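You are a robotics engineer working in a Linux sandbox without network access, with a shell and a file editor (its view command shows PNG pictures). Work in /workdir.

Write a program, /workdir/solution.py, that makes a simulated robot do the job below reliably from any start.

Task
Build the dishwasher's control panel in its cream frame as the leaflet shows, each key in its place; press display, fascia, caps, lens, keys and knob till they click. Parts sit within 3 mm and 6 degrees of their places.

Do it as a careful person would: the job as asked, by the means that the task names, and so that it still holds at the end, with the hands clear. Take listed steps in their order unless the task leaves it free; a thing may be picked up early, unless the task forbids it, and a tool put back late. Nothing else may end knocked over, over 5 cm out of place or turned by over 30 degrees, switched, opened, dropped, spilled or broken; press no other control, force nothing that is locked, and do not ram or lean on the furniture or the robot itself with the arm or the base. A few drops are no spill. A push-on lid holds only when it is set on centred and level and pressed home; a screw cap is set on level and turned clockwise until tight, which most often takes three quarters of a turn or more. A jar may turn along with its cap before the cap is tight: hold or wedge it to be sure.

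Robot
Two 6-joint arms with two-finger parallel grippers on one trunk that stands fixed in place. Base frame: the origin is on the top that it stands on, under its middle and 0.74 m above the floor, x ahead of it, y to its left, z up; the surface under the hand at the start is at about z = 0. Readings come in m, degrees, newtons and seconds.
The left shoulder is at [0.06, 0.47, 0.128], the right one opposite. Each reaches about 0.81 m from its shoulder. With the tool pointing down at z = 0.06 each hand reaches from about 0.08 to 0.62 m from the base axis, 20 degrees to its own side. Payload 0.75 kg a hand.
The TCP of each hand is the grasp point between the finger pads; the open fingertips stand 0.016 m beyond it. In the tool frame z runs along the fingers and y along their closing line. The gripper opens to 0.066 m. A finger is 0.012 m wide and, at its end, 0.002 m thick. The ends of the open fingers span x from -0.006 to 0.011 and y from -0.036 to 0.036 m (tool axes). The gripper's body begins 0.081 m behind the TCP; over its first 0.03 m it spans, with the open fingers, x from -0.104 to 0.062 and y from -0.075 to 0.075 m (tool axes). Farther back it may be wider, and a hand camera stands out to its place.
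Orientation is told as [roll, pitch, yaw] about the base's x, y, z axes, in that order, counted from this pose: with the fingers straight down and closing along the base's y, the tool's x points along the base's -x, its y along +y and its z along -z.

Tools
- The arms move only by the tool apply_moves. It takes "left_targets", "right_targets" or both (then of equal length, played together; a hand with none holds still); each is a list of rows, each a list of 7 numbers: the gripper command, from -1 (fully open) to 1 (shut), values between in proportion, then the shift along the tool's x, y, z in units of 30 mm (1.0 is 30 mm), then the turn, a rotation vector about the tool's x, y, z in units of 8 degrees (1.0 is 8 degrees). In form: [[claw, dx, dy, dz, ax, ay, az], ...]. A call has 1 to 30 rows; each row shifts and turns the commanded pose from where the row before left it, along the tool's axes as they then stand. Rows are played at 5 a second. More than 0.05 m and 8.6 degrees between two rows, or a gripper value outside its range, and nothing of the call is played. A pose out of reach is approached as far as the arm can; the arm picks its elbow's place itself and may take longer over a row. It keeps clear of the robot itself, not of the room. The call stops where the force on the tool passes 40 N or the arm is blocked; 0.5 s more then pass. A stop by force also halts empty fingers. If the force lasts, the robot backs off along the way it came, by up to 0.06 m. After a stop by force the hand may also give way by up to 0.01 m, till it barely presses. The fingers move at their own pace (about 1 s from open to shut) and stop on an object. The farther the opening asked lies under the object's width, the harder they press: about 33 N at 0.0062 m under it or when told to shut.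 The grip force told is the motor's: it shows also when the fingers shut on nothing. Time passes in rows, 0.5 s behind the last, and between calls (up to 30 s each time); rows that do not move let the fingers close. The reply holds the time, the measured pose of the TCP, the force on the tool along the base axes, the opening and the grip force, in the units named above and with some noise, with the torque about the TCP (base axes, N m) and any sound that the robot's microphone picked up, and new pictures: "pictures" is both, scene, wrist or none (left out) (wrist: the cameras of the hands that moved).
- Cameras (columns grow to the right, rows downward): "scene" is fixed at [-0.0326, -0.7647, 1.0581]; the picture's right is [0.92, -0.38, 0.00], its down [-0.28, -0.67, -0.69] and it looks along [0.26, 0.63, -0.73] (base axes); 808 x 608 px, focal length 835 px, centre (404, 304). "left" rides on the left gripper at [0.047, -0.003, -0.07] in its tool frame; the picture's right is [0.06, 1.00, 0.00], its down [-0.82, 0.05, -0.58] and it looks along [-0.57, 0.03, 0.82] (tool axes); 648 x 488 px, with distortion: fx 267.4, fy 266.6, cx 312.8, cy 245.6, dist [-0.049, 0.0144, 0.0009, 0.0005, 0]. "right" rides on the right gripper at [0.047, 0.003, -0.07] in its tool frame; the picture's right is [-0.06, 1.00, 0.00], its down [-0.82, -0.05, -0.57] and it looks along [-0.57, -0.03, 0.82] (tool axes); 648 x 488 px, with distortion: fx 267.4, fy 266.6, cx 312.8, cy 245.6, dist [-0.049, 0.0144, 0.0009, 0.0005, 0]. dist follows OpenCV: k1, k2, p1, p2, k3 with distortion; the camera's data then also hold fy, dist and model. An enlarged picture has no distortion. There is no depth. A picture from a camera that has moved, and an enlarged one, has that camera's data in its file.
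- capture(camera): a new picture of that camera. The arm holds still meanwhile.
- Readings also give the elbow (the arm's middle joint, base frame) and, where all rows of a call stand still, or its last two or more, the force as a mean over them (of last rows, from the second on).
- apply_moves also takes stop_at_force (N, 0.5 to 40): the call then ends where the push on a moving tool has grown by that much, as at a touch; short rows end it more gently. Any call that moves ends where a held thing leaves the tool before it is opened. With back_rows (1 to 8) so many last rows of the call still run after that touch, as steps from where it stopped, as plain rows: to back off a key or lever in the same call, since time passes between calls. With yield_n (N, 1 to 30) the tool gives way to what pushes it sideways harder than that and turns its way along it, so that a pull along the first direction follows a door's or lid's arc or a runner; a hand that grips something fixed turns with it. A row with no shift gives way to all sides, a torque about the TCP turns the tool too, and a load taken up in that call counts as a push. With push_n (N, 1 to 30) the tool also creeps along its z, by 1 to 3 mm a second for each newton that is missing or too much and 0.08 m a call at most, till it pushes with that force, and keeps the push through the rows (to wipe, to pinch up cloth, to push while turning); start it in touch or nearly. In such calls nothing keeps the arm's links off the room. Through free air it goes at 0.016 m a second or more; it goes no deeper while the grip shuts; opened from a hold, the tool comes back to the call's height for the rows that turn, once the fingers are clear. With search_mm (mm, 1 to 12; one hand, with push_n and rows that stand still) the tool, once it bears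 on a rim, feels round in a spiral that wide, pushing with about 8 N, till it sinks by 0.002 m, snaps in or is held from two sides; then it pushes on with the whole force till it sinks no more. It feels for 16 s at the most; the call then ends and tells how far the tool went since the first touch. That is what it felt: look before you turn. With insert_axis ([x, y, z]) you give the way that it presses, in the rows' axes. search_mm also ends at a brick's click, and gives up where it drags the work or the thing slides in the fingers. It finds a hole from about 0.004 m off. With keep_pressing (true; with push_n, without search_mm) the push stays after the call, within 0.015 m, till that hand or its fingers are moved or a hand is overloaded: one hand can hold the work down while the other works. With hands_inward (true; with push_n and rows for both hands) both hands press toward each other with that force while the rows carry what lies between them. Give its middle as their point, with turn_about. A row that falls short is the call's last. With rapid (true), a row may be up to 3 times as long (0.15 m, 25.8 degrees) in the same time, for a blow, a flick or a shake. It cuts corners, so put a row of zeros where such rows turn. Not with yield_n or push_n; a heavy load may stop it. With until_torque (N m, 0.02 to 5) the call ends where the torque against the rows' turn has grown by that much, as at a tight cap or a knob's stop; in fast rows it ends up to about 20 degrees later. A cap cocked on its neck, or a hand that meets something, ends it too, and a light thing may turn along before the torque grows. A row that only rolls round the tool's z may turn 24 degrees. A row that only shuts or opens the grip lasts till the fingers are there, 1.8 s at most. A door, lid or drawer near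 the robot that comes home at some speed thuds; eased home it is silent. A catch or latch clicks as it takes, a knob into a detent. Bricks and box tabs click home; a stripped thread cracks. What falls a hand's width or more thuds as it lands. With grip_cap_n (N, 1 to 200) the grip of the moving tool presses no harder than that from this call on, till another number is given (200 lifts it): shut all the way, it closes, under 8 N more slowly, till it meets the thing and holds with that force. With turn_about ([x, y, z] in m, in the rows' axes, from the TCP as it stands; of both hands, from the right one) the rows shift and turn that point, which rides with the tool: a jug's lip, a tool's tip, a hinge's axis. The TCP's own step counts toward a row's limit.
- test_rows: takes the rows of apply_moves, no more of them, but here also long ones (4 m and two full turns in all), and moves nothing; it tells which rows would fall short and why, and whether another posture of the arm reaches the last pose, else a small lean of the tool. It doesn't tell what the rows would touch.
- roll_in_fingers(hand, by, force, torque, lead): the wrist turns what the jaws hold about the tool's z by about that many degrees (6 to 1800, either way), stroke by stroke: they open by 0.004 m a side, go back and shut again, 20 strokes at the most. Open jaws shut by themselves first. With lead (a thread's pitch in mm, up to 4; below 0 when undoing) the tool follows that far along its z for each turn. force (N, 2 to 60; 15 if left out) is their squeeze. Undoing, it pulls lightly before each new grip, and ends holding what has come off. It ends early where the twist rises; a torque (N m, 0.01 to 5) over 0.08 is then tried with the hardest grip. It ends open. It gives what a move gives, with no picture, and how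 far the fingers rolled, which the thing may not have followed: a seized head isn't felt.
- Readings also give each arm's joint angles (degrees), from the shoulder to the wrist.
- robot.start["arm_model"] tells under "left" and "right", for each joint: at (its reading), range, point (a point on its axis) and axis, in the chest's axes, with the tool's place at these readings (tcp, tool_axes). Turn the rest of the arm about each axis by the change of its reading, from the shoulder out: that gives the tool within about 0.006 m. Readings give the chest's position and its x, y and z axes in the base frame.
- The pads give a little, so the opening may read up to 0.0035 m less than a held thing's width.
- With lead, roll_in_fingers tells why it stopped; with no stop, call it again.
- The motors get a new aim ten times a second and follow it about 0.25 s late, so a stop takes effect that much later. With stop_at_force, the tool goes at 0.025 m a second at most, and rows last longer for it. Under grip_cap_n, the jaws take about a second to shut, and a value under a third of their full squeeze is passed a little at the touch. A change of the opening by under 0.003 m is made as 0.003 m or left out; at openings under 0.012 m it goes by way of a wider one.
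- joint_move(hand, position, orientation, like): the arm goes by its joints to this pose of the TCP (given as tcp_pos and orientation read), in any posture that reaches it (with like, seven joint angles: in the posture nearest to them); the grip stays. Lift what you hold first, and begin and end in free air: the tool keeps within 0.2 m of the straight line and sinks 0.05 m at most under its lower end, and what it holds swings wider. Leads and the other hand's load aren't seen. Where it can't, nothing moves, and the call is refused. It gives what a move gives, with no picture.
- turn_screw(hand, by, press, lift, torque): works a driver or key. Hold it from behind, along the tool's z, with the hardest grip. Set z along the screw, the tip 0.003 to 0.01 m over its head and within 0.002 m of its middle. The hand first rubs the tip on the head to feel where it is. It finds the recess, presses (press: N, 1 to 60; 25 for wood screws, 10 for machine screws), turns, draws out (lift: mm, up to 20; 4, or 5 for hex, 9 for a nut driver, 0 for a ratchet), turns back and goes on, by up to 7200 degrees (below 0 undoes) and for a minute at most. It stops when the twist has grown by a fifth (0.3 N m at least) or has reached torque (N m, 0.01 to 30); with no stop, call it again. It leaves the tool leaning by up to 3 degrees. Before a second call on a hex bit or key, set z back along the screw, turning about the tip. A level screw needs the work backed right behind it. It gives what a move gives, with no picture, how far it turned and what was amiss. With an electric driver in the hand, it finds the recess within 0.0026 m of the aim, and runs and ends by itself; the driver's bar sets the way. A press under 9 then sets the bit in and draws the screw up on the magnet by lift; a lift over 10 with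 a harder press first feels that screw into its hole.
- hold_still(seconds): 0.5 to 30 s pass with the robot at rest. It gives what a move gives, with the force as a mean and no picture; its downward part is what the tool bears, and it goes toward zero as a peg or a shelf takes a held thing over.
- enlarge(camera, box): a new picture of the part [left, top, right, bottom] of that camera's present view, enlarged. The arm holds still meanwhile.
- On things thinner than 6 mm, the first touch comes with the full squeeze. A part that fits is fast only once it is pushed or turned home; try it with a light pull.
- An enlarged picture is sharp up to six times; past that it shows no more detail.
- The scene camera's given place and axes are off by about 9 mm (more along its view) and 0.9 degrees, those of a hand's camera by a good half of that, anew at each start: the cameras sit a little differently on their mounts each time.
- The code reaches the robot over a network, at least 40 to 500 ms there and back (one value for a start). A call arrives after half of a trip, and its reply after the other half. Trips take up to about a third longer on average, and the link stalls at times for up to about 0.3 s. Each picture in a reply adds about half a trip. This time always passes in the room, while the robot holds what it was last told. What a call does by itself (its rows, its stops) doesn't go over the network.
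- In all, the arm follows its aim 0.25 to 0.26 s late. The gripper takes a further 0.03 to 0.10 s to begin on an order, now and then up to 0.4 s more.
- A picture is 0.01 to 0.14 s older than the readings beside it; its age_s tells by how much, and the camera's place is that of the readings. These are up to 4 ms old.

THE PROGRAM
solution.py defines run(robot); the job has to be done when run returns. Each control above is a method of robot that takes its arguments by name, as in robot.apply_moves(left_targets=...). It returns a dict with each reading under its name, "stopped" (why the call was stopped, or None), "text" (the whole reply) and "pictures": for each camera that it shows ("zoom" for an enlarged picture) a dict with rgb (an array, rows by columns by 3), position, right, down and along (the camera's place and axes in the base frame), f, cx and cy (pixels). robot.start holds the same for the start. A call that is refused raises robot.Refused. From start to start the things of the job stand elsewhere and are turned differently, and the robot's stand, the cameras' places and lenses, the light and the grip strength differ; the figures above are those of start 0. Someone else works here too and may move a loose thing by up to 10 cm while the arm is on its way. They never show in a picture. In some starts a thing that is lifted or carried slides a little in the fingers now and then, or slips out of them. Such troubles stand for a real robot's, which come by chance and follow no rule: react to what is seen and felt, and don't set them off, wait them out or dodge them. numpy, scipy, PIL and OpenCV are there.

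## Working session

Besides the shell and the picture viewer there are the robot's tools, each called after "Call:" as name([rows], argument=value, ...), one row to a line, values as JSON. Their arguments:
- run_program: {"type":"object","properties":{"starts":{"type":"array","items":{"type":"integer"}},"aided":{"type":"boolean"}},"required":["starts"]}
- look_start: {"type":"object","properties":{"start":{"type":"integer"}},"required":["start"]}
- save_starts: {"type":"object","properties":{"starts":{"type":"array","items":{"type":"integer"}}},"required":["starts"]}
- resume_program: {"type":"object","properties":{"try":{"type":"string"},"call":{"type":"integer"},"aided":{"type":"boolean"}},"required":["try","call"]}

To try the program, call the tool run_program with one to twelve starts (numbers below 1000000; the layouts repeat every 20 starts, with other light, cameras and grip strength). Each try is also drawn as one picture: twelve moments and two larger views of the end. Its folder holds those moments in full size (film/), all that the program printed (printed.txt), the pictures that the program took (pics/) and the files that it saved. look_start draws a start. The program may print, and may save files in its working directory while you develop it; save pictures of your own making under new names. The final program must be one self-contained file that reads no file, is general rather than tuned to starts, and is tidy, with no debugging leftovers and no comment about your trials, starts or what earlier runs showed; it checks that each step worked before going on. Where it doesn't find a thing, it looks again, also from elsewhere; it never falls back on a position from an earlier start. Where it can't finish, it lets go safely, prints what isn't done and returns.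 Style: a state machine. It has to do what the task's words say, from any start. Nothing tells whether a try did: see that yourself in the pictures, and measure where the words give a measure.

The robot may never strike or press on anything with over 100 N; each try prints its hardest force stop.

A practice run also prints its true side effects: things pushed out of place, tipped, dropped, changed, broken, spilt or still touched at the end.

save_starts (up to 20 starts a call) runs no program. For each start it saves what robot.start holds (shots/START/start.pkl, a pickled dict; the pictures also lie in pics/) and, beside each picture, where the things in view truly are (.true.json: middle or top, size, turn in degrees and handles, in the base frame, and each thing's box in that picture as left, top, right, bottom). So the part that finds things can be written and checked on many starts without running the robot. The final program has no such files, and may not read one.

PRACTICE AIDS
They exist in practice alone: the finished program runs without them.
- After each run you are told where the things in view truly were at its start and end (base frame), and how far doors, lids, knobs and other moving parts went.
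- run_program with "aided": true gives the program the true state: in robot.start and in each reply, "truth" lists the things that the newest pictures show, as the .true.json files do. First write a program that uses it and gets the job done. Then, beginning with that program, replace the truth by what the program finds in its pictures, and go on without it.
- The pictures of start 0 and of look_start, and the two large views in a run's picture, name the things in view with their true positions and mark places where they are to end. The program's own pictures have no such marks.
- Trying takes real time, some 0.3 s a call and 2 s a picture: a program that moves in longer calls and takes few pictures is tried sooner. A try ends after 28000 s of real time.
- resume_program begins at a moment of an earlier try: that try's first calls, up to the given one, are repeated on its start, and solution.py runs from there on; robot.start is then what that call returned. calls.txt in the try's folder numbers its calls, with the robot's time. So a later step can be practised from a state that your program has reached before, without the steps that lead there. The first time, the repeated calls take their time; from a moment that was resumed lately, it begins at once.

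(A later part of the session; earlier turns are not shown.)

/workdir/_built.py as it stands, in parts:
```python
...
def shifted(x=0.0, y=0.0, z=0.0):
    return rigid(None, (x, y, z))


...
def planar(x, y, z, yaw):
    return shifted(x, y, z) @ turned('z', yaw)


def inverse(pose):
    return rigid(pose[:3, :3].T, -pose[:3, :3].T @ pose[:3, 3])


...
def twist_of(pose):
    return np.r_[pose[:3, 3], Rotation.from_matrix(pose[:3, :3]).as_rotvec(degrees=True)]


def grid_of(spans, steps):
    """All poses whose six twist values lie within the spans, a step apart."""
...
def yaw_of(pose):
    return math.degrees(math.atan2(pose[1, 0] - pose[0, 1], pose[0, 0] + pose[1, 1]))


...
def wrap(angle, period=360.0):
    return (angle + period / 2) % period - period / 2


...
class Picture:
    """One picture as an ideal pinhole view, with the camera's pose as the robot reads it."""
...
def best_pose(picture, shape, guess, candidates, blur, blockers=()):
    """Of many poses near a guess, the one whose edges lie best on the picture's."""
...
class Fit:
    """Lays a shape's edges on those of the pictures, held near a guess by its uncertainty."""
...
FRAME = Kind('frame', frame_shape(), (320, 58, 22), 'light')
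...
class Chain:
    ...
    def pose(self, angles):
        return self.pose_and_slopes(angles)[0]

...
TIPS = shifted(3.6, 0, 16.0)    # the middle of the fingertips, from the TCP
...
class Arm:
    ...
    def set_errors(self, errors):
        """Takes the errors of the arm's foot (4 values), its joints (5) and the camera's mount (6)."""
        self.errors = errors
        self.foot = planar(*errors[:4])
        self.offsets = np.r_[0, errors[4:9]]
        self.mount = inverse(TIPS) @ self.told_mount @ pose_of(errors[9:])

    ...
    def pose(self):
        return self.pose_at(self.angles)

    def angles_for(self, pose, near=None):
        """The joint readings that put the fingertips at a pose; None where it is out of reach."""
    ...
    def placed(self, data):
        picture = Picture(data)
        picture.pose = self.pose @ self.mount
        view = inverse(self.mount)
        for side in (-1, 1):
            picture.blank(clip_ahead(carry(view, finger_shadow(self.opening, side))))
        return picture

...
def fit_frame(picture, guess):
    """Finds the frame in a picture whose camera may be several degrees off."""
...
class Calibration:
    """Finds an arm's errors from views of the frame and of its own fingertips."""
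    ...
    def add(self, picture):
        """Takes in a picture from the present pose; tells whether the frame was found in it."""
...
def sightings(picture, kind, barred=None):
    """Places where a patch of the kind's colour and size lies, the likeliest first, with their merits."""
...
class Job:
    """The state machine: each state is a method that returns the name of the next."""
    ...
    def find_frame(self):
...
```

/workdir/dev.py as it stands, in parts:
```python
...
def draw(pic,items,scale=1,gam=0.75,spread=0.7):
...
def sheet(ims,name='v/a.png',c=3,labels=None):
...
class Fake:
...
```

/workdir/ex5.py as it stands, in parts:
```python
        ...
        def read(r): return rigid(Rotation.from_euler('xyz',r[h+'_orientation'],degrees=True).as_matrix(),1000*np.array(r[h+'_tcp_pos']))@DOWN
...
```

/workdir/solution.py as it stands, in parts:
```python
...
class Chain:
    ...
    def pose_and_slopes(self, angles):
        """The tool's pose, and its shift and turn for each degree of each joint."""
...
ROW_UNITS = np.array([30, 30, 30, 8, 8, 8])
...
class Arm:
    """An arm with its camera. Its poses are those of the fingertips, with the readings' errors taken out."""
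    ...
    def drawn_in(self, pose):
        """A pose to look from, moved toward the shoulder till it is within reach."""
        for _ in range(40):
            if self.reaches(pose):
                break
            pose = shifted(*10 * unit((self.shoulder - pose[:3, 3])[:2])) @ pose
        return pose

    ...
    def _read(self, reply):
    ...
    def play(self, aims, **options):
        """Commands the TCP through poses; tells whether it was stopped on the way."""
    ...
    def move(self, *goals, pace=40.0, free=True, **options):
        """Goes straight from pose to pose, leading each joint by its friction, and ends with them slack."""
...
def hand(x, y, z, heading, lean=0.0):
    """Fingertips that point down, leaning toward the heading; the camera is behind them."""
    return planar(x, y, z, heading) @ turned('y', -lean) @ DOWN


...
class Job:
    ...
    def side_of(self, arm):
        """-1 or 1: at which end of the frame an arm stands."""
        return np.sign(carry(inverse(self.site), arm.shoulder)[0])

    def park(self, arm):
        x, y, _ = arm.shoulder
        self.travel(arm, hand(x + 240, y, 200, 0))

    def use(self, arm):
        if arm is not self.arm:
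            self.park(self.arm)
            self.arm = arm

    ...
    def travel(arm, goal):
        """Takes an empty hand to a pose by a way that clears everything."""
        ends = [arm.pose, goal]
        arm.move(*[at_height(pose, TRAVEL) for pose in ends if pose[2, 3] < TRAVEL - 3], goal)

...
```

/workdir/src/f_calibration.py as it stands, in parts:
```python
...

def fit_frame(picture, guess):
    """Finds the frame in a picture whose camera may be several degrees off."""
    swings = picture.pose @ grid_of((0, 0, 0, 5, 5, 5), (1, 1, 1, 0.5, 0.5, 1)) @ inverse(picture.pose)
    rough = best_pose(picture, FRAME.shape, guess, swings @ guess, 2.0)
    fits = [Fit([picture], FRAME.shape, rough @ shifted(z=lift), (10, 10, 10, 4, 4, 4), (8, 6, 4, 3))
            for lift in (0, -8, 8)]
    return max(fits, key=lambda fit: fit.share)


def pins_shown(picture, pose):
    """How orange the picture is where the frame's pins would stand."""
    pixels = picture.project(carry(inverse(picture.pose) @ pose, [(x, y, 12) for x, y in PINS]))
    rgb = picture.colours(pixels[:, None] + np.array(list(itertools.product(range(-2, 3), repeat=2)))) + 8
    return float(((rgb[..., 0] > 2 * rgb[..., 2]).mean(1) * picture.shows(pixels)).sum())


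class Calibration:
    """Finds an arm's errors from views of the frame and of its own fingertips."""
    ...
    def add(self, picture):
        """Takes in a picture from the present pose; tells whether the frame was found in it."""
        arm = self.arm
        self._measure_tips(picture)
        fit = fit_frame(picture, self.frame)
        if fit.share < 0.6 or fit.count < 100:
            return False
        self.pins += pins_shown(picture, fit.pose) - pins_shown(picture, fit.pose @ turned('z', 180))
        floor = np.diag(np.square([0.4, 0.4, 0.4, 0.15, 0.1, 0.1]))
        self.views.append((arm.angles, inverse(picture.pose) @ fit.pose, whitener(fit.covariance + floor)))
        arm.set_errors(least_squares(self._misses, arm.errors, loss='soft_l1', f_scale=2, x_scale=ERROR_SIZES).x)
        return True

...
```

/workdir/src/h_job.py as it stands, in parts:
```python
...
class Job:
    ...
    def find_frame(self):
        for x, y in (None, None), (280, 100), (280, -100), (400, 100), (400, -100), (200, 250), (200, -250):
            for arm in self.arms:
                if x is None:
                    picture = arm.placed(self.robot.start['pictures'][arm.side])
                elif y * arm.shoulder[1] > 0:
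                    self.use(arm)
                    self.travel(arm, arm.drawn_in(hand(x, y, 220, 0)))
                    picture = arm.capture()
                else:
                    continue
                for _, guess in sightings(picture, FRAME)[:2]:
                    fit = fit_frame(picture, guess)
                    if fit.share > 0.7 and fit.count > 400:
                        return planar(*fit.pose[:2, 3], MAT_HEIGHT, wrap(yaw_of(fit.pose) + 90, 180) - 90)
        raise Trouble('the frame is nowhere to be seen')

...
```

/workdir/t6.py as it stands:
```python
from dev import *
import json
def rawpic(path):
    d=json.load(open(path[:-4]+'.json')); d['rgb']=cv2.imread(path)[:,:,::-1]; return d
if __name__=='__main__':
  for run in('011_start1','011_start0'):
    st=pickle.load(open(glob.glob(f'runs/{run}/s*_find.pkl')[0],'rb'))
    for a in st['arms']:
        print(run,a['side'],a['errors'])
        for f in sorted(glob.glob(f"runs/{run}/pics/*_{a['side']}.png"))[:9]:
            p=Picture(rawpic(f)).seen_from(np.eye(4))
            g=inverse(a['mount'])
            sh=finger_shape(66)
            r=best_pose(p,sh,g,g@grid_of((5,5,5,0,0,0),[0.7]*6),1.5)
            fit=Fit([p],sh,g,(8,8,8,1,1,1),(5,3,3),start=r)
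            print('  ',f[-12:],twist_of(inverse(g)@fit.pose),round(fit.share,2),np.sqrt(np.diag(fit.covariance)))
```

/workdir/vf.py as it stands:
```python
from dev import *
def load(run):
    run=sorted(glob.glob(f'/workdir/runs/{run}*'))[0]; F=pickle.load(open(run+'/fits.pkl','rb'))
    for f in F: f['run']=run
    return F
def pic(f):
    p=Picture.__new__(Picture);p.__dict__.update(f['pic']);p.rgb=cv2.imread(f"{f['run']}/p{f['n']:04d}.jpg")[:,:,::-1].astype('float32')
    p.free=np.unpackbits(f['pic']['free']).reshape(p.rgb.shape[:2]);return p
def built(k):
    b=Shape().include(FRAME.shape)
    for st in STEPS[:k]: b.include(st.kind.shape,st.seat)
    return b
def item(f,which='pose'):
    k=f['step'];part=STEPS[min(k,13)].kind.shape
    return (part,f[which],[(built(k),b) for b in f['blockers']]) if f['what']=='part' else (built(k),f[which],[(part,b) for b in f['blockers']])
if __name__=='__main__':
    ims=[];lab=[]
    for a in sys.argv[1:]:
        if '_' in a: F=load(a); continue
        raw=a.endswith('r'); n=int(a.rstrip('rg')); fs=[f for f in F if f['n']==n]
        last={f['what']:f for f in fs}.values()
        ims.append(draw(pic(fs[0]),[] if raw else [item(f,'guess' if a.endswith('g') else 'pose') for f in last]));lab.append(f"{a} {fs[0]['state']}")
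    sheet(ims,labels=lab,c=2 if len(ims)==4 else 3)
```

View /workdir/v/a.png

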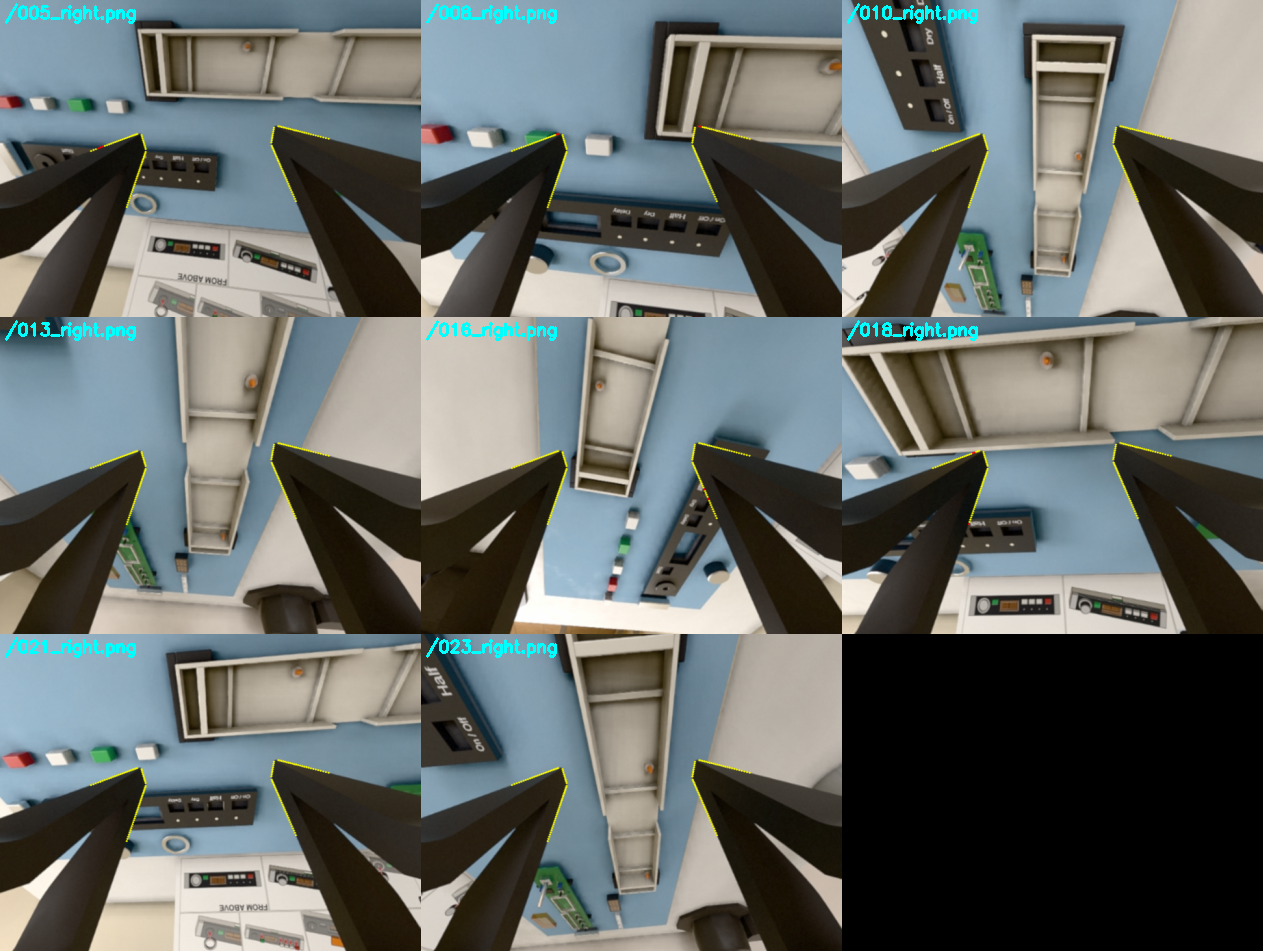

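```bash
cd /workdir && cat > t9.py <<'E'
from t6 import *
import time
def arm_at(a,d):
    a.told=Picture(d).pose@inverse(a.told_mount); a.angles=a.angles_for(a.foot@a.told@TIPS) if not a.errors.any() else None
    e=a.errors; a.set_errors(np.zeros(15)); a.angles=a.angles_for(a.told@TIPS); a.set_errors(e); return a.placed(d)
if __name__=='__main__':
    run='012_start2'; n=2; R=Fake(n); J=Job(R); site=J.find_frame(); print(twist_of(site))
    a=J.arms[1]
    for f in sorted(glob.glob(f"runs/{run}/pics/*_right.png"))[1:9]:
        p=arm_at(a,rawpic(f)); t=time.time(); fit=fit_frame(p,site)
        print(f[-13:],twist_of(inverse(site)@fit.pose),round(fit.share,2),fit.count,round(time.time()-t,2))
        for m,g in sightings(p,FRAME)[:2]:
            g=planar(*g[:3,3],yaw_of(site)+wrap(yaw_of(g)-yaw_of(site),180)); fit=fit_frame(p,g); print('     ',round(m,2),twist_of(inverse(site)@g)[[0,1,5]],twist_of(inverse(site)@fit.pose),round(fit.share,2),fit.count)
E
python3 t9.py
```

```text
[281.58 -33.68  22.    -0.    -0.   -90.05]
005_right.png [-13.49 -11.42   9.05  -1.41   4.93  -4.08] 0.64 834 0.17
      0.57 [-49.37  -8.32  -4.95] [-43.23 -10.43   9.56  -6.84  -1.04  -4.94] 0.65 775
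008_right.png [-6.42  1.28 17.64 -3.91  1.93 -5.11] 0.56 347 0.17
010_right.png [-15.8  -10.5   15.76  -3.62   8.34  -3.55] 0.5 915 0.15
      0.67 [-80.98   1.65  -4.95] [-65.77  -6.25   1.96  -2.45  -3.72  -5.46] 0.53 748
      0.43 [ 55.03 -10.23  -4.95] [ 47.33 -15.35  15.01   3.11   3.86  -4.97] 0.63 675
013_right.png [-12.92 -12.82   5.11  -3.53  10.04  -3.09] 0.51 645 0.13
      0.69 [-69.97  -2.94  -4.95] [-53.3  -10.73 -12.56  -4.03  -2.04  -3.9 ] 0.51 650
      0.37 [-217.98    8.93   -4.95] [-203.9     5.74  -10.26   -3.35   -4.91   -6.27] 0.59 395
016_right.png [-5.1  -5.85  9.75 -2.36  4.71 -5.07] 0.67 528 0.14
018_right.png [-3.19 -9.32 -7.84 -2.51  1.21 -4.91] 0.39 785 0.13
      0.41 [-38.78   2.99  -4.95] [-36.93  -4.58   7.6   -0.37   2.37  -5.44] 0.46 661
021_right.png [ 9.56 -1.72  0.38  5.08 -1.03 -6.28] 0.43 822 0.14
      0.45 [-31.58   5.4   -4.95] [-42.32  -2.64  16.55  -3.39   4.94  -4.69] 0.72 554
023_right.png [-7.05 -8.08  0.2  -4.39  4.72 -3.34] 0.45 752 0.14
      0.69 [-66.18   2.37  -4.95] [-54.05  -4.04   5.16  -6.07  -2.53  -6.3 ] 0.56 772
      0.54 [-202.19   14.25   -4.95] [-202.13    9.68   34.05   -3.33    5.4    -5.63] 0.65 481
```

```bash
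cd /workdir && python3 - <<'E'
p='src/f_calibration.py'; s=open(p).read()
a=s.index('def fit_frame'); b=s.index('def pins_shown')
s=s[:a]+'''def fit_frame(picture, guess):
    """Finds the frame in a picture whose camera may be some centimetres and degrees off; None if it fails."""
    swings = picture.pose @ grid_of((0, 0, 0, 5, 5, 6), (1, 1, 1, 0.5, 0.5, 1)) @ inverse(picture.pose)
    best = None
    for across, along in itertools.product((0, 30, -30), (0, 25, -25, 50, -50, 75, -75)):
        start = guess @ shifted(along, across)
        rough = best_pose(picture, FRAME.shape, start, swings @ start, 2.0)
        for lift in 0, -10, 10:
            fit = Fit([picture], FRAME.shape, rough @ shifted(z=lift), (10, 10, 10, 4, 4, 4), (8, 6, 4, 3))
            if fit.count > 250 and fit.share > (best.share if best else 0.8):
                best = fit
        if best and best.share > 0.92:
            break
    return best


'''+s[b:]
s=s.replace("if fit.share < 0.6 or fit.count < 100:","if fit is None:")
open(p,'w').write(s)
p='src/h_job.py'; s=open(p).read()
s=s.replace("if fit.share > 0.7 and fit.count > 400:","if fit and fit.count > 400:")
open(p,'w').write(s)
E
cat > t9.py <<'E'
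from t6 import *
import time
def arm_at(a,d):
    a.told=Picture(d).pose@inverse(a.told_mount)
    e=a.errors; a.set_errors(np.zeros(15)); a.angles=a.angles_for(a.told@TIPS); a.set_errors(e); return a.placed(d)
if __name__=='__main__':
  for run in sys.argv[1:]:
    n=int(run.split('start')[1]); R=Fake(n); J=Job(R); site=J.find_frame(); print(run,twist_of(site))
    for a in J.arms:
      o=[]
      for f in sorted(glob.glob(f"runs/{run}/pics/*_{a.side}.png"))[1:7]:
        p=arm_at(a,rawpic(f)); t=time.time(); fit=fit_frame(p,site)
        o.append(f"{np.round(twist_of(inverse(site)@fit.pose)[[0,1,5]])} {fit.share:.2f} {time.time()-t:.1f}s" if fit else 'None')
      print(' | '.join(o))
E
python3 t9.py 012_start2 012_start1 012_start0 010_start2
```

```text
012_start2 [281.58 -33.68  22.    -0.    -0.   -90.05]

[-39. -11.  -4.] 0.98 0.4s | None | None | [-33. -17.  -6.] 0.80 2.9s | [-32.  -5.  -5.] 0.98 0.6s | None
012_start1 [281.21  47.75  22.    -0.    -0.   -93.43]
[ 6.  0. -1.] 0.95 0.2s | [ 9. -8. -1.] 0.91 2.9s | None | [20. -1. -1.] 0.82 2.8s | None | None
[24. 15.  2.] 0.94 0.2s | None | [23. 14.  3.] 0.83 3.2s | None | [21. 10.  3.] 1.00 0.2s | None
012_start0 [277.61  95.38  22.    -0.    -0.   -92.17]
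[ 3. -1. -0.] 0.97 0.3s | [ 6. -7. -0.] 1.00 0.2s | [-1. -4. -0.] 0.84 3.2s | [ 8. -0. -0.] 0.90 3.2s | [ 2.  0. -0.] 0.98 0.1s | None
[ -2. -10.   5.] 0.99 0.1s | [ 1. -8.  4.] 0.97 0.2s | [  9. -10.   4.] 0.81 3.3s | [ 1. -5.  4.] 0.81 3.2s | [ 1. -3.  4.] 1.00 0.1s | None
010_start2 [281.58 -33.68  22.    -0.    -0.   -90.05]
[-3.  2.  1.] 0.99 0.2s | [-7.  3.  1.] 0.97 0.2s | [-4. -8.  1.] 0.96 0.1s | [ 2. -6.  1.] 0.83 2.8s | [-12.  -0.   1.] 0.98 0.1s | None
[-39. -11.  -4.] 0.97 0.4s | None | [-32. -11.  -5.] 0.86 3.0s | None | [-30.  -5.  -5.] 1.00 0.8s | None
```

```bash
cd /workdir && cat > t10.py <<'E'
from t9 import *
run='012_start2'; R=Fake(2); J=Job(R); site=J.find_frame(); a=J.arms[1]; cal=Calibration(a,site); ims=[];lab=[]
for f in sorted(glob.glob(f"runs/{run}/pics/*_{a.side}.png"))[1:7]:
    p=arm_at(a,rawpic(f)); ok=cal.add(p); q=arm_at(a,rawpic(f))
    swings = q.pose @ grid_of((0, 0, 0, 3,3,3), (1, 1, 1, 0.5, 0.5, 1)) @ inverse(q.pose)
    r=best_pose(q,FRAME.shape,site,swings@site,2.0)
    fit=max([Fit([q],FRAME.shape,r@shifted(z=l),(10,10,10,4,4,4),(8,6,4,3)) for l in(0,-8,8)],key=lambda f:f.share)
    print(ok,twist_of(inverse(site)@fit.pose),fit.share,fit.count,a.errors)
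    ims.append(draw(q,[(FRAME.shape,fit.pose)]));lab.append(f'{ok} {fit.share:.2f}')
sheet(ims,labels=lab)
E
python3 t10.py
```

```text
True [-0.   -0.01  0.   -0.03  0.01 -0.  ] 0.9778393351800554 722 [ -2.36 -19.57   0.27   2.38  -0.19   0.86  -4.58   1.44  -1.56  -0.99  -2.62   7.98  -0.08  -0.65  -0.09]
True [ 0.04 -0.12  0.03 -0.3   0.06  0.03] 0.953307392996109 257 [ -2.66 -17.46  -0.13   1.69   0.3   -0.01  -4.59   1.83  -2.23  -0.82  -2.86   7.99  -0.22  -0.75  -0.14]
True [-0.22 -0.24  0.07 -0.04 -0.02  0.03] 0.9599555061179088 899 [ -0.58 -15.65  -1.4    1.65  -0.13   0.42  -4.64   1.85  -2.34  -0.88  -2.6    7.91   0.12  -0.72  -0.06]
True [-0.37 -0.14  0.28 -0.14  0.    0.01] 0.9712121212121212 660 [  0.46 -14.85  -0.66   1.29   0.1    0.28  -4.52   1.78  -2.75  -0.71  -2.66   7.8    0.13  -0.79  -0.08]
True [ 0.27 -0.07  0.07 -0.06  0.2   0.03] 0.9817813765182186 494 [ -0.56 -15.57  -0.01   1.23   0.44  -0.12  -4.6    1.82  -2.78  -0.73  -2.91   7.63   0.13  -0.78  -0.07]
True [ 0.11 -0.02 -0.   -0.08  0.06  0.03] 0.9842767295597484 636 [ -0.62 -15.35  -0.05   1.23   0.44  -0.14  -4.63   1.87  -2.76  -0.7   -3.02   7.59   0.08  -0.78  -0.07]
```

View /workdir/v/a.png

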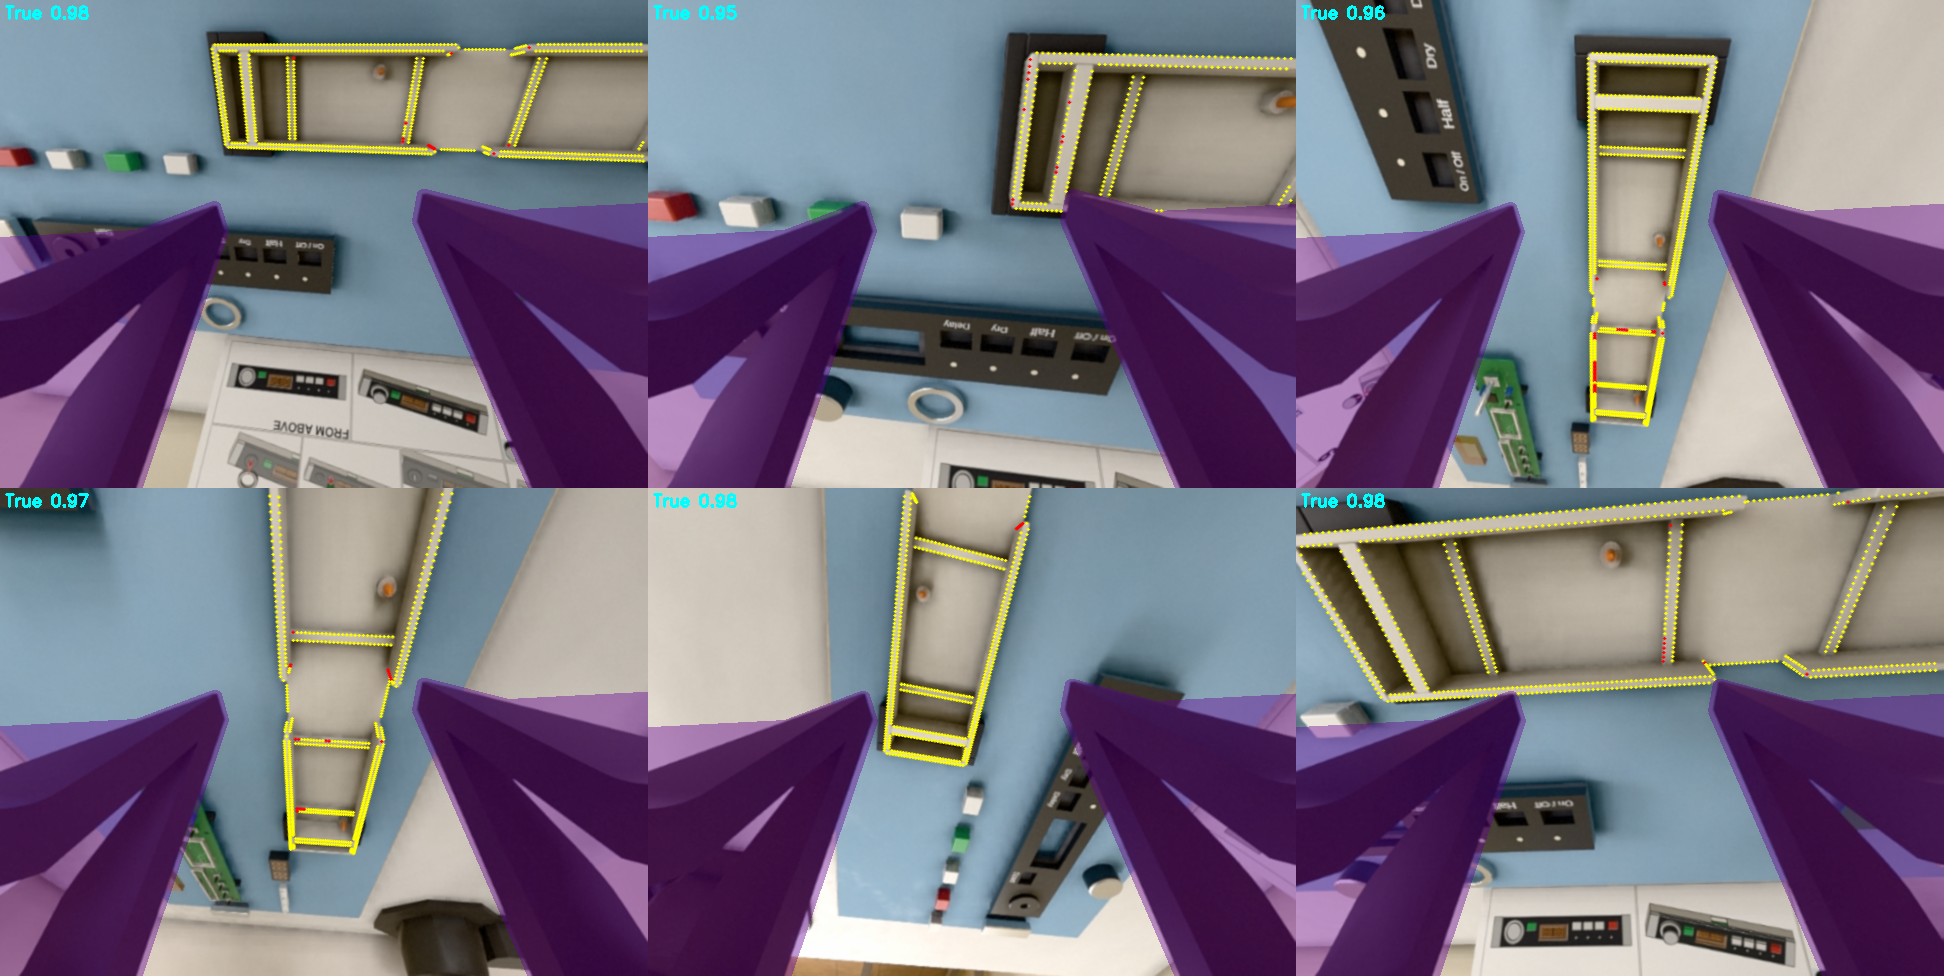

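```bash
cd /workdir && cat > ex7.py <<'E'

import pickle
def run(robot):
    KP=np.array([43,265,227,10.4,37,10.4]); data=[]
    J=Job(robot); site=J.site=J.find_frame(); J.park(J.arms[1])
    for a in J.arms:
        J.use(a); s=J.side_of(a); a.claw=1.0
        for u,v,h in((250*s,-15,90),(0,68,90+90*s)):
            J.travel(a,site@hand(u,v,25,h))
            a.play([shifted(z=-50)@a.aim],stop_at_force=5,pictures='none')
            q=a.angles.copy(); sl=a.chain.pose_and_slopes(q)[1]; p=a.chain.pose(q); tip=(p@TIPS)[:3,3]-p[:3,3]
            Jl=np.degrees(sl[:3]+np.cross(np.radians(sl[3:].T),tip).T)/1000
            for F in((0,0,-5),(0,0,-10),(0,0,-20),(5,0,-20),(-5,0,-20),(0,5,-20),(0,-5,-20),(0,0,-28),(0,0,-10)):
                qa=q+np.degrees(Jl.T@np.array(F)/KP)
                rows=[]
                tw=twist_of(inverse(a.aim)@a.chain.pose(qa))
                r=robot.apply_moves(**{a.side+'_targets':[[1.0]+(tw/ROW_UNITS).tolist()]+[[1.0]+[0]*6]*3}); a._read(r); a.aim=a.chain.pose(qa)
                data.append((a.side,u,F,qa,a.angles.copy(),np.array(r[a.side+'_force']),np.array(r[a.side+'_ft_torque']),a.chain.pose_and_slopes(a.angles)[1],a.stopped))
                if a.stopped: a.aim=a.told; break
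            a.move(shifted(z=40)@a.pose)
    pickle.dump(data,open('stiff.pkl','wb'))
E
cat src/*.py ex7.py | sed "s/,pictures='none'//" > solution.py
```

```text
(no output)
```

Call:
run_program(starts=[0,2])

```text
start 0: the program crashed; ended at 39 s after 20 calls; force stops 0; side effects: cp board is still touched; picture: runs/013_start0/film.png
truly, at the start (base frame, m): circuit board middle [0.408, 0.305, 0.05], turned -90.0 degrees; light guide middle [0.323, 0.43, 0.028], turned -90.0 degrees; dial ring middle [0.485, -0.115, 0.025], turned -90.0 degrees; display module middle [0.323, 0.32, 0.028], turned -90.0 degrees; panel fascia middle [0.408, -0.135, 0.032], turned -90.0 degrees; end cap middle [0.408, 0.48, 0.031], turned -90.0 degrees; end cap middle [0.408, -0.31, 0.031], turned -90.0 degrees; display lens middle [0.481, 0.385, 0.027], turned -90.0 degrees; power key middle [0.323, -0.27, 0.029], turned -90.0 degrees; option key middle [0.323, -0.12, 0.029], turned -90.0 degrees; option key middle [0.323, -0.22, 0.029], turned -90.0 degrees; option key middle [0.323, -0.32, 0.029], turned -90.0 degrees; start key middle [0.323, -0.17, 0.029], turned -90.0 degrees; programme knob middle [0.485, -0.205, 0.031], turned -90.0 degrees; panel frame middle [0.278, 0.085, 0.033], turned -90.0 degrees; panel kit board middle [0.363, 0.085, 0.016], turned -90.0 degrees
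truly, at the end (base frame, m): circuit board middle [0.408, 0.305, 0.05], turned -90.0 degrees; light guide middle [0.323, 0.43, 0.028], turned -90.0 degrees; dial ring middle [0.485, -0.115, 0.025], turned -90.0 degrees; display module middle [0.323, 0.32, 0.028], turned -90.0 degrees; panel fascia middle [0.408, -0.135, 0.032], turned -90.0 degrees; end cap middle [0.408, 0.48, 0.031], turned -90.0 degrees; end cap middle [0.408, -0.31, 0.031], turned -90.0 degrees; display lens middle [0.481, 0.385, 0.027], turned -90.0 degrees; power key middle [0.323, -0.27, 0.029], turned -90.0 degrees; option key middle [0.323, -0.12, 0.029], turned -90.0 degrees; option key middle [0.323, -0.22, 0.029], turned -90.0 degrees; option key middle [0.323, -0.32, 0.029], turned -90.0 degrees; start key middle [0.323, -0.17, 0.029], turned -90.0 degrees; programme knob middle [0.485, -0.205, 0.031], turned -90.0 degrees; panel kit board middle [0.363, 0.085, 0.016], turned -90.0 degrees; panel frame middle [0.278, 0.085, 0.033], turned -90.0 degrees
Traceback (most recent call last):
  File "solution.py", line 1291, in run
    r=robot.apply_moves(**{a.side+'_targets':[[1.0]+(tw/ROW_UNITS).tolist()]+[[1.0]+[0]*6]*3}); a._read(r); a.aim=a.chain.pose(qa)
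Refused: row 1 steps farther than a row can; nothing moved

start 2: the program crashed; ended at 26 s after 13 calls; force stops 0; side effects: none; picture: runs/013_start2/film.png
truly, at the start (base frame, m): circuit board middle [0.408, 0.205, 0.05], turned -90.0 degrees; light guide middle [0.323, 0.33, 0.028], turned -90.0 degrees; dial ring middle [0.485, -0.215, 0.025], turned -90.0 degrees; display module middle [0.323, 0.22, 0.028], turned -90.0 degrees; panel fascia middle [0.408, -0.235, 0.032], turned -90.0 degrees; end cap middle [0.408, 0.38, 0.031], turned -90.0 degrees; end cap middle [0.408, -0.41, 0.031], turned -90.0 degrees; display lens middle [0.481, 0.285, 0.027], turned -90.0 degrees; power key middle [0.323, -0.37, 0.029], turned -90.0 degrees; option key middle [0.323, -0.22, 0.029], turned -90.0 degrees; option key middle [0.323, -0.32, 0.029], turned -90.0 degrees; option key middle [0.323, -0.42, 0.029], turned -90.0 degrees; start key middle [0.323, -0.27, 0.029], turned -90.0 degrees; programme knob middle [0.485, -0.305, 0.031], turned -90.0 degrees; panel frame middle [0.278, -0.015, 0.033], turned -90.0 degrees; panel kit board middle [0.363, -0.015, 0.016], turned -90.0 degrees
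truly, at the end (base frame, m): circuit board middle [0.408, 0.205, 0.05], turned -90.0 degrees; light guide middle [0.323, 0.33, 0.028], turned -90.0 degrees; dial ring middle [0.485, -0.215, 0.025], turned -90.0 degrees; display module middle [0.323, 0.22, 0.028], turned -90.0 degrees; panel fascia middle [0.408, -0.235, 0.032], turned -90.0 degrees; end cap middle [0.408, 0.38, 0.031], turned -90.0 degrees; end cap middle [0.408, -0.41, 0.031], turned -90.0 degrees; display lens middle [0.481, 0.285, 0.027], turned -90.0 degrees; power key middle [0.323, -0.37, 0.029], turned -90.0 degrees; option key middle [0.323, -0.22, 0.029], turned -90.0 degrees; option key middle [0.323, -0.32, 0.029], turned -90.0 degrees; option key middle [0.323, -0.42, 0.029], turned -90.0 degrees; start key middle [0.323, -0.27, 0.029], turned -90.0 degrees; programme knob middle [0.485, -0.305, 0.031], turned -90.0 degrees; panel frame middle [0.278, -0.015, 0.033], turned -90.0 degrees; panel kit board middle [0.363, -0.015, 0.016], turned -90.0 degrees
Traceback (most recent call last):
  File "solution.py", line 1283, in run
    J.travel(a,site@hand(u,v,25,h))
    ~~~~~~~~^^^^^^^^^^^^^^^^^^^^^^^
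  File "solution.py", line 1020, in travel
    arm.move(*[at_height(pose, TRAVEL) for pose in ends if pose[2, 3] < TRAVEL - 3], goal)
    ~~~~~~~~^^^^^^^^^^^^^^^^^^^^^^^^^^^^^^^^^^^^^^^^^^^^^^^^^^^^^^^^^^^^^^^^^^^^^^^^^^^^^^
  File "solution.py", line 685, in move
    way += self._way(start, way[-1], goal, pace)
           ~~~~~~~~~^^^^^^^^^^^^^^^^^^^^^^^^^^^^
  File "solution.py", line 670, in _way
    raise Trouble(f'the {self.side} hand cannot reach {np.round(goal[:3, 3])}')
<run_path>.Trouble: the left hand cannot reach [350. -34.  94.]
```

```bash
cd /workdir && cat > ex7.py <<'E'

import pickle
_rd=Arm._read
def _r(a,r): _rd(a,r); a.torque=np.array(r[a.side+'_ft_torque'])
Arm._read=_r
def run(robot):
    KP=np.array([43,265,227,10.4,37,10.4]); data=[]
    J=Job(robot); site=J.site=J.find_frame(); J.park(J.arms[1])
    for a in J.arms:
        J.use(a); s=J.side_of(a); a.claw=1.0
        for u,v,h in((250*s,-15,90),(100*s,62,90+90*s)):
            J.travel(a,a.drawn_in(site@hand(u,v,25,h)))
            a.play([shifted(z=-50)@a.aim],stop_at_force=6)
            q=a.angles.copy(); sl=a.chain.pose_and_slopes(q)[1]; p=a.chain.pose(q); tip=(p@TIPS)[:3,3]-p[:3,3]
            Jl=np.degrees(sl[:3]+np.cross(np.radians(sl[3:].T),tip).T)/1000
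            for F in((0,0,-5),(0,0,-10),(0,0,-20),(3,0,-20),(-3,0,-20),(0,3,-20),(0,-3,-20),(0,0,-28),(0,0,-10)):
                qa=q+np.degrees(Jl.T@np.array(F)/KP)
                a.play([a.chain.pose(qa)]*4)
                data.append((a.side,u,F,qa,a.angles.copy(),a.force,a.torque,a.chain.pose_and_slopes(a.angles)[1],a.stopped,a.told[:3,3]-p[:3,3]))
                pickle.dump(data,open('stiff.pkl','wb'))
                if a.stopped: break
            a.move(shifted(z=40)@a.pose)
E
cat src/*.py ex7.py > solution.py
```

```text
(no output)
```

Call:
run_program(starts=[2], aided=true)

```text
start 2: the program ran to its end; ended at 97 s after 50 calls; force stops 0; side effects: none; picture: runs/014_start2/film.png
truly, at the start (base frame, m): circuit board middle [0.408, 0.205, 0.05], turned -90.0 degrees; light guide middle [0.323, 0.33, 0.028], turned -90.0 degrees; dial ring middle [0.485, -0.215, 0.025], turned -90.0 degrees; display module middle [0.323, 0.22, 0.028], turned -90.0 degrees; panel fascia middle [0.408, -0.235, 0.032], turned -90.0 degrees; end cap middle [0.408, 0.38, 0.031], turned -90.0 degrees; end cap middle [0.408, -0.41, 0.031], turned -90.0 degrees; display lens middle [0.481, 0.285, 0.027], turned -90.0 degrees; power key middle [0.323, -0.37, 0.029], turned -90.0 degrees; option key middle [0.323, -0.22, 0.029], turned -90.0 degrees; option key middle [0.323, -0.32, 0.029], turned -90.0 degrees; option key middle [0.323, -0.42, 0.029], turned -90.0 degrees; start key middle [0.323, -0.27, 0.029], turned -90.0 degrees; programme knob middle [0.485, -0.305, 0.031], turned -90.0 degrees; panel frame middle [0.278, -0.015, 0.033], turned -90.0 degrees; panel kit board middle [0.363, -0.015, 0.016], turned -90.0 degrees
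truly, at the end (base frame, m): circuit board middle [0.408, 0.205, 0.05], turned -90.0 degrees; light guide middle [0.323, 0.33, 0.028], turned -90.0 degrees; dial ring middle [0.485, -0.215, 0.025], turned -90.0 degrees; display module middle [0.323, 0.22, 0.028], turned -90.0 degrees; panel fascia middle [0.408, -0.235, 0.032], turned -90.0 degrees; end cap middle [0.408, 0.38, 0.031], turned -90.0 degrees; end cap middle [0.408, -0.41, 0.031], turned -90.0 degrees; power key middle [0.323, -0.37, 0.029], turned -90.0 degrees; option key middle [0.323, -0.22, 0.029], turned -90.0 degrees; option key middle [0.323, -0.32, 0.029], turned -90.0 degrees; option key middle [0.323, -0.42, 0.029], turned -90.0 degrees; start key middle [0.323, -0.27, 0.029], turned -90.0 degrees; programme knob middle [0.485, -0.305, 0.031], turned -90.0 degrees; panel kit board middle [0.363, -0.015, 0.016], turned -90.0 degrees; panel frame middle [0.278, -0.015, 0.033], turned -90.0 degrees; panel leaflet middle [0.638, -0.015, 0.133], turned -90.0 degrees
```

```bash
cd /workdir && cat > t11.py <<'E'
from dev import *
for run in('014_start2',):
    D=pickle.load(open(f'runs/{run}/stiff.pkl','rb')); X=[];Y=[];G=[]
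    for side,u,F,qa,q,f,m,sl,st,d in D:
        Jl=np.degrees(sl[:3])/1000; Ja=sl[3:]
        tau=-(Jl.T@f+Ja.T@m); X.append(np.radians(qa-q));Y.append(tau);G.append((side,u))
        print(side[0],u,F,f,d,st)
    X=np.array(X);Y=np.array(Y)
    for g in sorted(set(G)):
        k=[i for i in range(len(G)) if G[i]==g]; o=[]
        for j in range(6):
            c=np.polyfit(X[k,j],Y[k,j],1); o.append('%.1f(%.2f r%.2f)'%(c[0],c[1],np.std(np.polyval(c,X[k,j])-Y[k,j])))
        print(g,*o)
E
python3 t11.py
```

```text
l -250.0 (0, 0, -5) [-1.1  0.5  2.3] [-1.7  1.9 -0.3] None
l -250.0 (0, 0, -10) [-2.3  2.5 12.2] [-1.7  1.9 -0.4] None
l -250.0 (0, 0, -20) [-0.2  0.2 24.7] [-1.8  1.8 -0.5] None
l -250.0 (3, 0, -20) [-9.6 -0.5 25.4] [-2.1  1.9 -0.6] None
l -250.0 (-3, 0, -20) [ 6.7  1.1 19.3] [-1.6  1.7 -0.5] None
l -250.0 (0, 3, -20) [-2.5 -5.2 19.6] [-2.2  1.8 -0.6] None
l -250.0 (0, -3, -20) [ 0.8  6.  30.7] [-1.6  1.8 -0.5] None
l -250.0 (0, 0, -28) [-0.7 -1.1 32.1] [-2.   1.8 -0.6] None
l -250.0 (0, 0, -10) [ 1.   0.3 12.2] [-1.9  1.9 -0.4] None
l -100.0 (0, 0, -5) [ 3.9 -6.4  7.5] [-0.2  0.4 -0.1] None
l -100.0 (0, 0, -10) [-0.4 -0.6  7.1] [-0.7  0.9  0. ] None
l -100.0 (0, 0, -20) [ 3.1 -5.3 18.2] [-0.7  0.9 -0.2] None
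l -100.0 (3, 0, -20) [-3.6 -5.2 20.4] [-1.1  1.  -0.2] None
l -100.0 (-3, 0, -20) [ 8.8 -0.8 17.5] [-1.1  1.  -0.1] None
l -100.0 (0, 3, -20) [-1.3 -6.2 16.4] [-2.1  2.2 -0.2] None
l -100.0 (0, -3, -20) [ 0.6  8.3 19.8] [-1.5  2.1  0. ] None
l -100.0 (0, 0, -28) [ 3.7 -6.  29.3] [-1.7  2.1 -0.2] None
l -100.0 (0, 0, -10) [ 3.  -4.2 13.4] [-1.7  2.1  0.1] None
r 250.0 (0, 0, -5) [0.6 0.  3.2] [-1.6 -2.  -0.4] None
r 250.0 (0, 0, -10) [0.8 2.3 6.8] [-1.7 -2.1 -0.5] None
r 250.0 (0, 0, -20) [ 0.5  2.4 15.8] [-1.7 -2.1 -0.7] None
r 250.0 (3, 0, -20) [-8.   2.4 22.2] [-1.7 -2.  -0.8] None
r 250.0 (-3, 0, -20) [ 7.1  1.1 13.5] [-3.5 -2.2 -0.4] None
r 250.0 (0, 3, -20) [-1.9 -7.1 18.3] [-3.5 -2.2 -0.5] None
r 250.0 (0, -3, -20) [-2.4  7.8 17.7] [-3.7 -3.5 -0.9] None
r 250.0 (0, 0, -28) [ 0.5  3.8 29.4] [-3.5 -3.6 -1. ] None
r 250.0 (0, 0, -10) [-2.6 -1.6 16.1] [-3.4 -3.7 -0.7] None
r 100.0 (0, 0, -5) [1.4 1.6 5.1] [0.  0.1 0. ] None
r 100.0 (0, 0, -10) [3.  2.9 8.5] [-0.1  0.1 -0.2] None
r 100.0 (0, 0, -20) [ 2.6  4.  17.5] [-0.1  0.2 -0.4] None
r 100.0 (3, 0, -20) [-5.9  3.3 22.3] [-0.5 -0.4 -0.8] None
r 100.0 (-3, 0, -20) [ 6.6  0.  17.8] [-2.4 -0.3  0.1] None
r 100.0 (0, 3, -20) [-1.7 -9.  22.5] [-2.5 -0.4  0. ] None
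r 100.0 (0, -3, -20) [-4.2  5.1 16.1] [-3.1 -0.6 -0.9] None
r 100.0 (0, 0, -28) [ 1.7  2.5 33.4] [-3.1 -0.3 -1. ] None
r 100.0 (0, 0, -10) [-0.7  0.2 13.9] [-2.8 -0.5 -0.4] None
('left', np.float64(-250.0)) 75.4(0.05 r0.23) 329.7(-0.05 r0.79) 269.6(-0.33 r0.95) 56.6(0.05 r0.10) 92.9(0.96 r0.12) 16.5(0.02 r0.03)
('left', np.float64(-100.0)) 83.5(-0.11 r0.26) 233.7(1.05 r1.06) 205.2(1.78 r1.45) 58.4(-0.02 r0.13) 77.2(1.38 r0.43) 8.2(0.02 r0.04)
('right', np.float64(100.0)) 84.8(-0.07 r0.23) 279.7(-0.31 r1.19) 245.0(0.76 r1.08) 55.0(-0.16 r0.14) 90.0(0.45 r0.39) -1.9(0.03 r0.05)
('right', np.float64(250.0)) 75.1(-0.46 r0.19) 253.8(0.07 r0.65) 264.3(-0.40 r0.84) 50.6(-0.09 r0.18) 104.1(1.59 r0.39) 3.7(0.02 r0.07)
```

```bash
cd /workdir && python3 vf.py 012_start0 133 139 183 62 234 253
```

```text
(no output)
```

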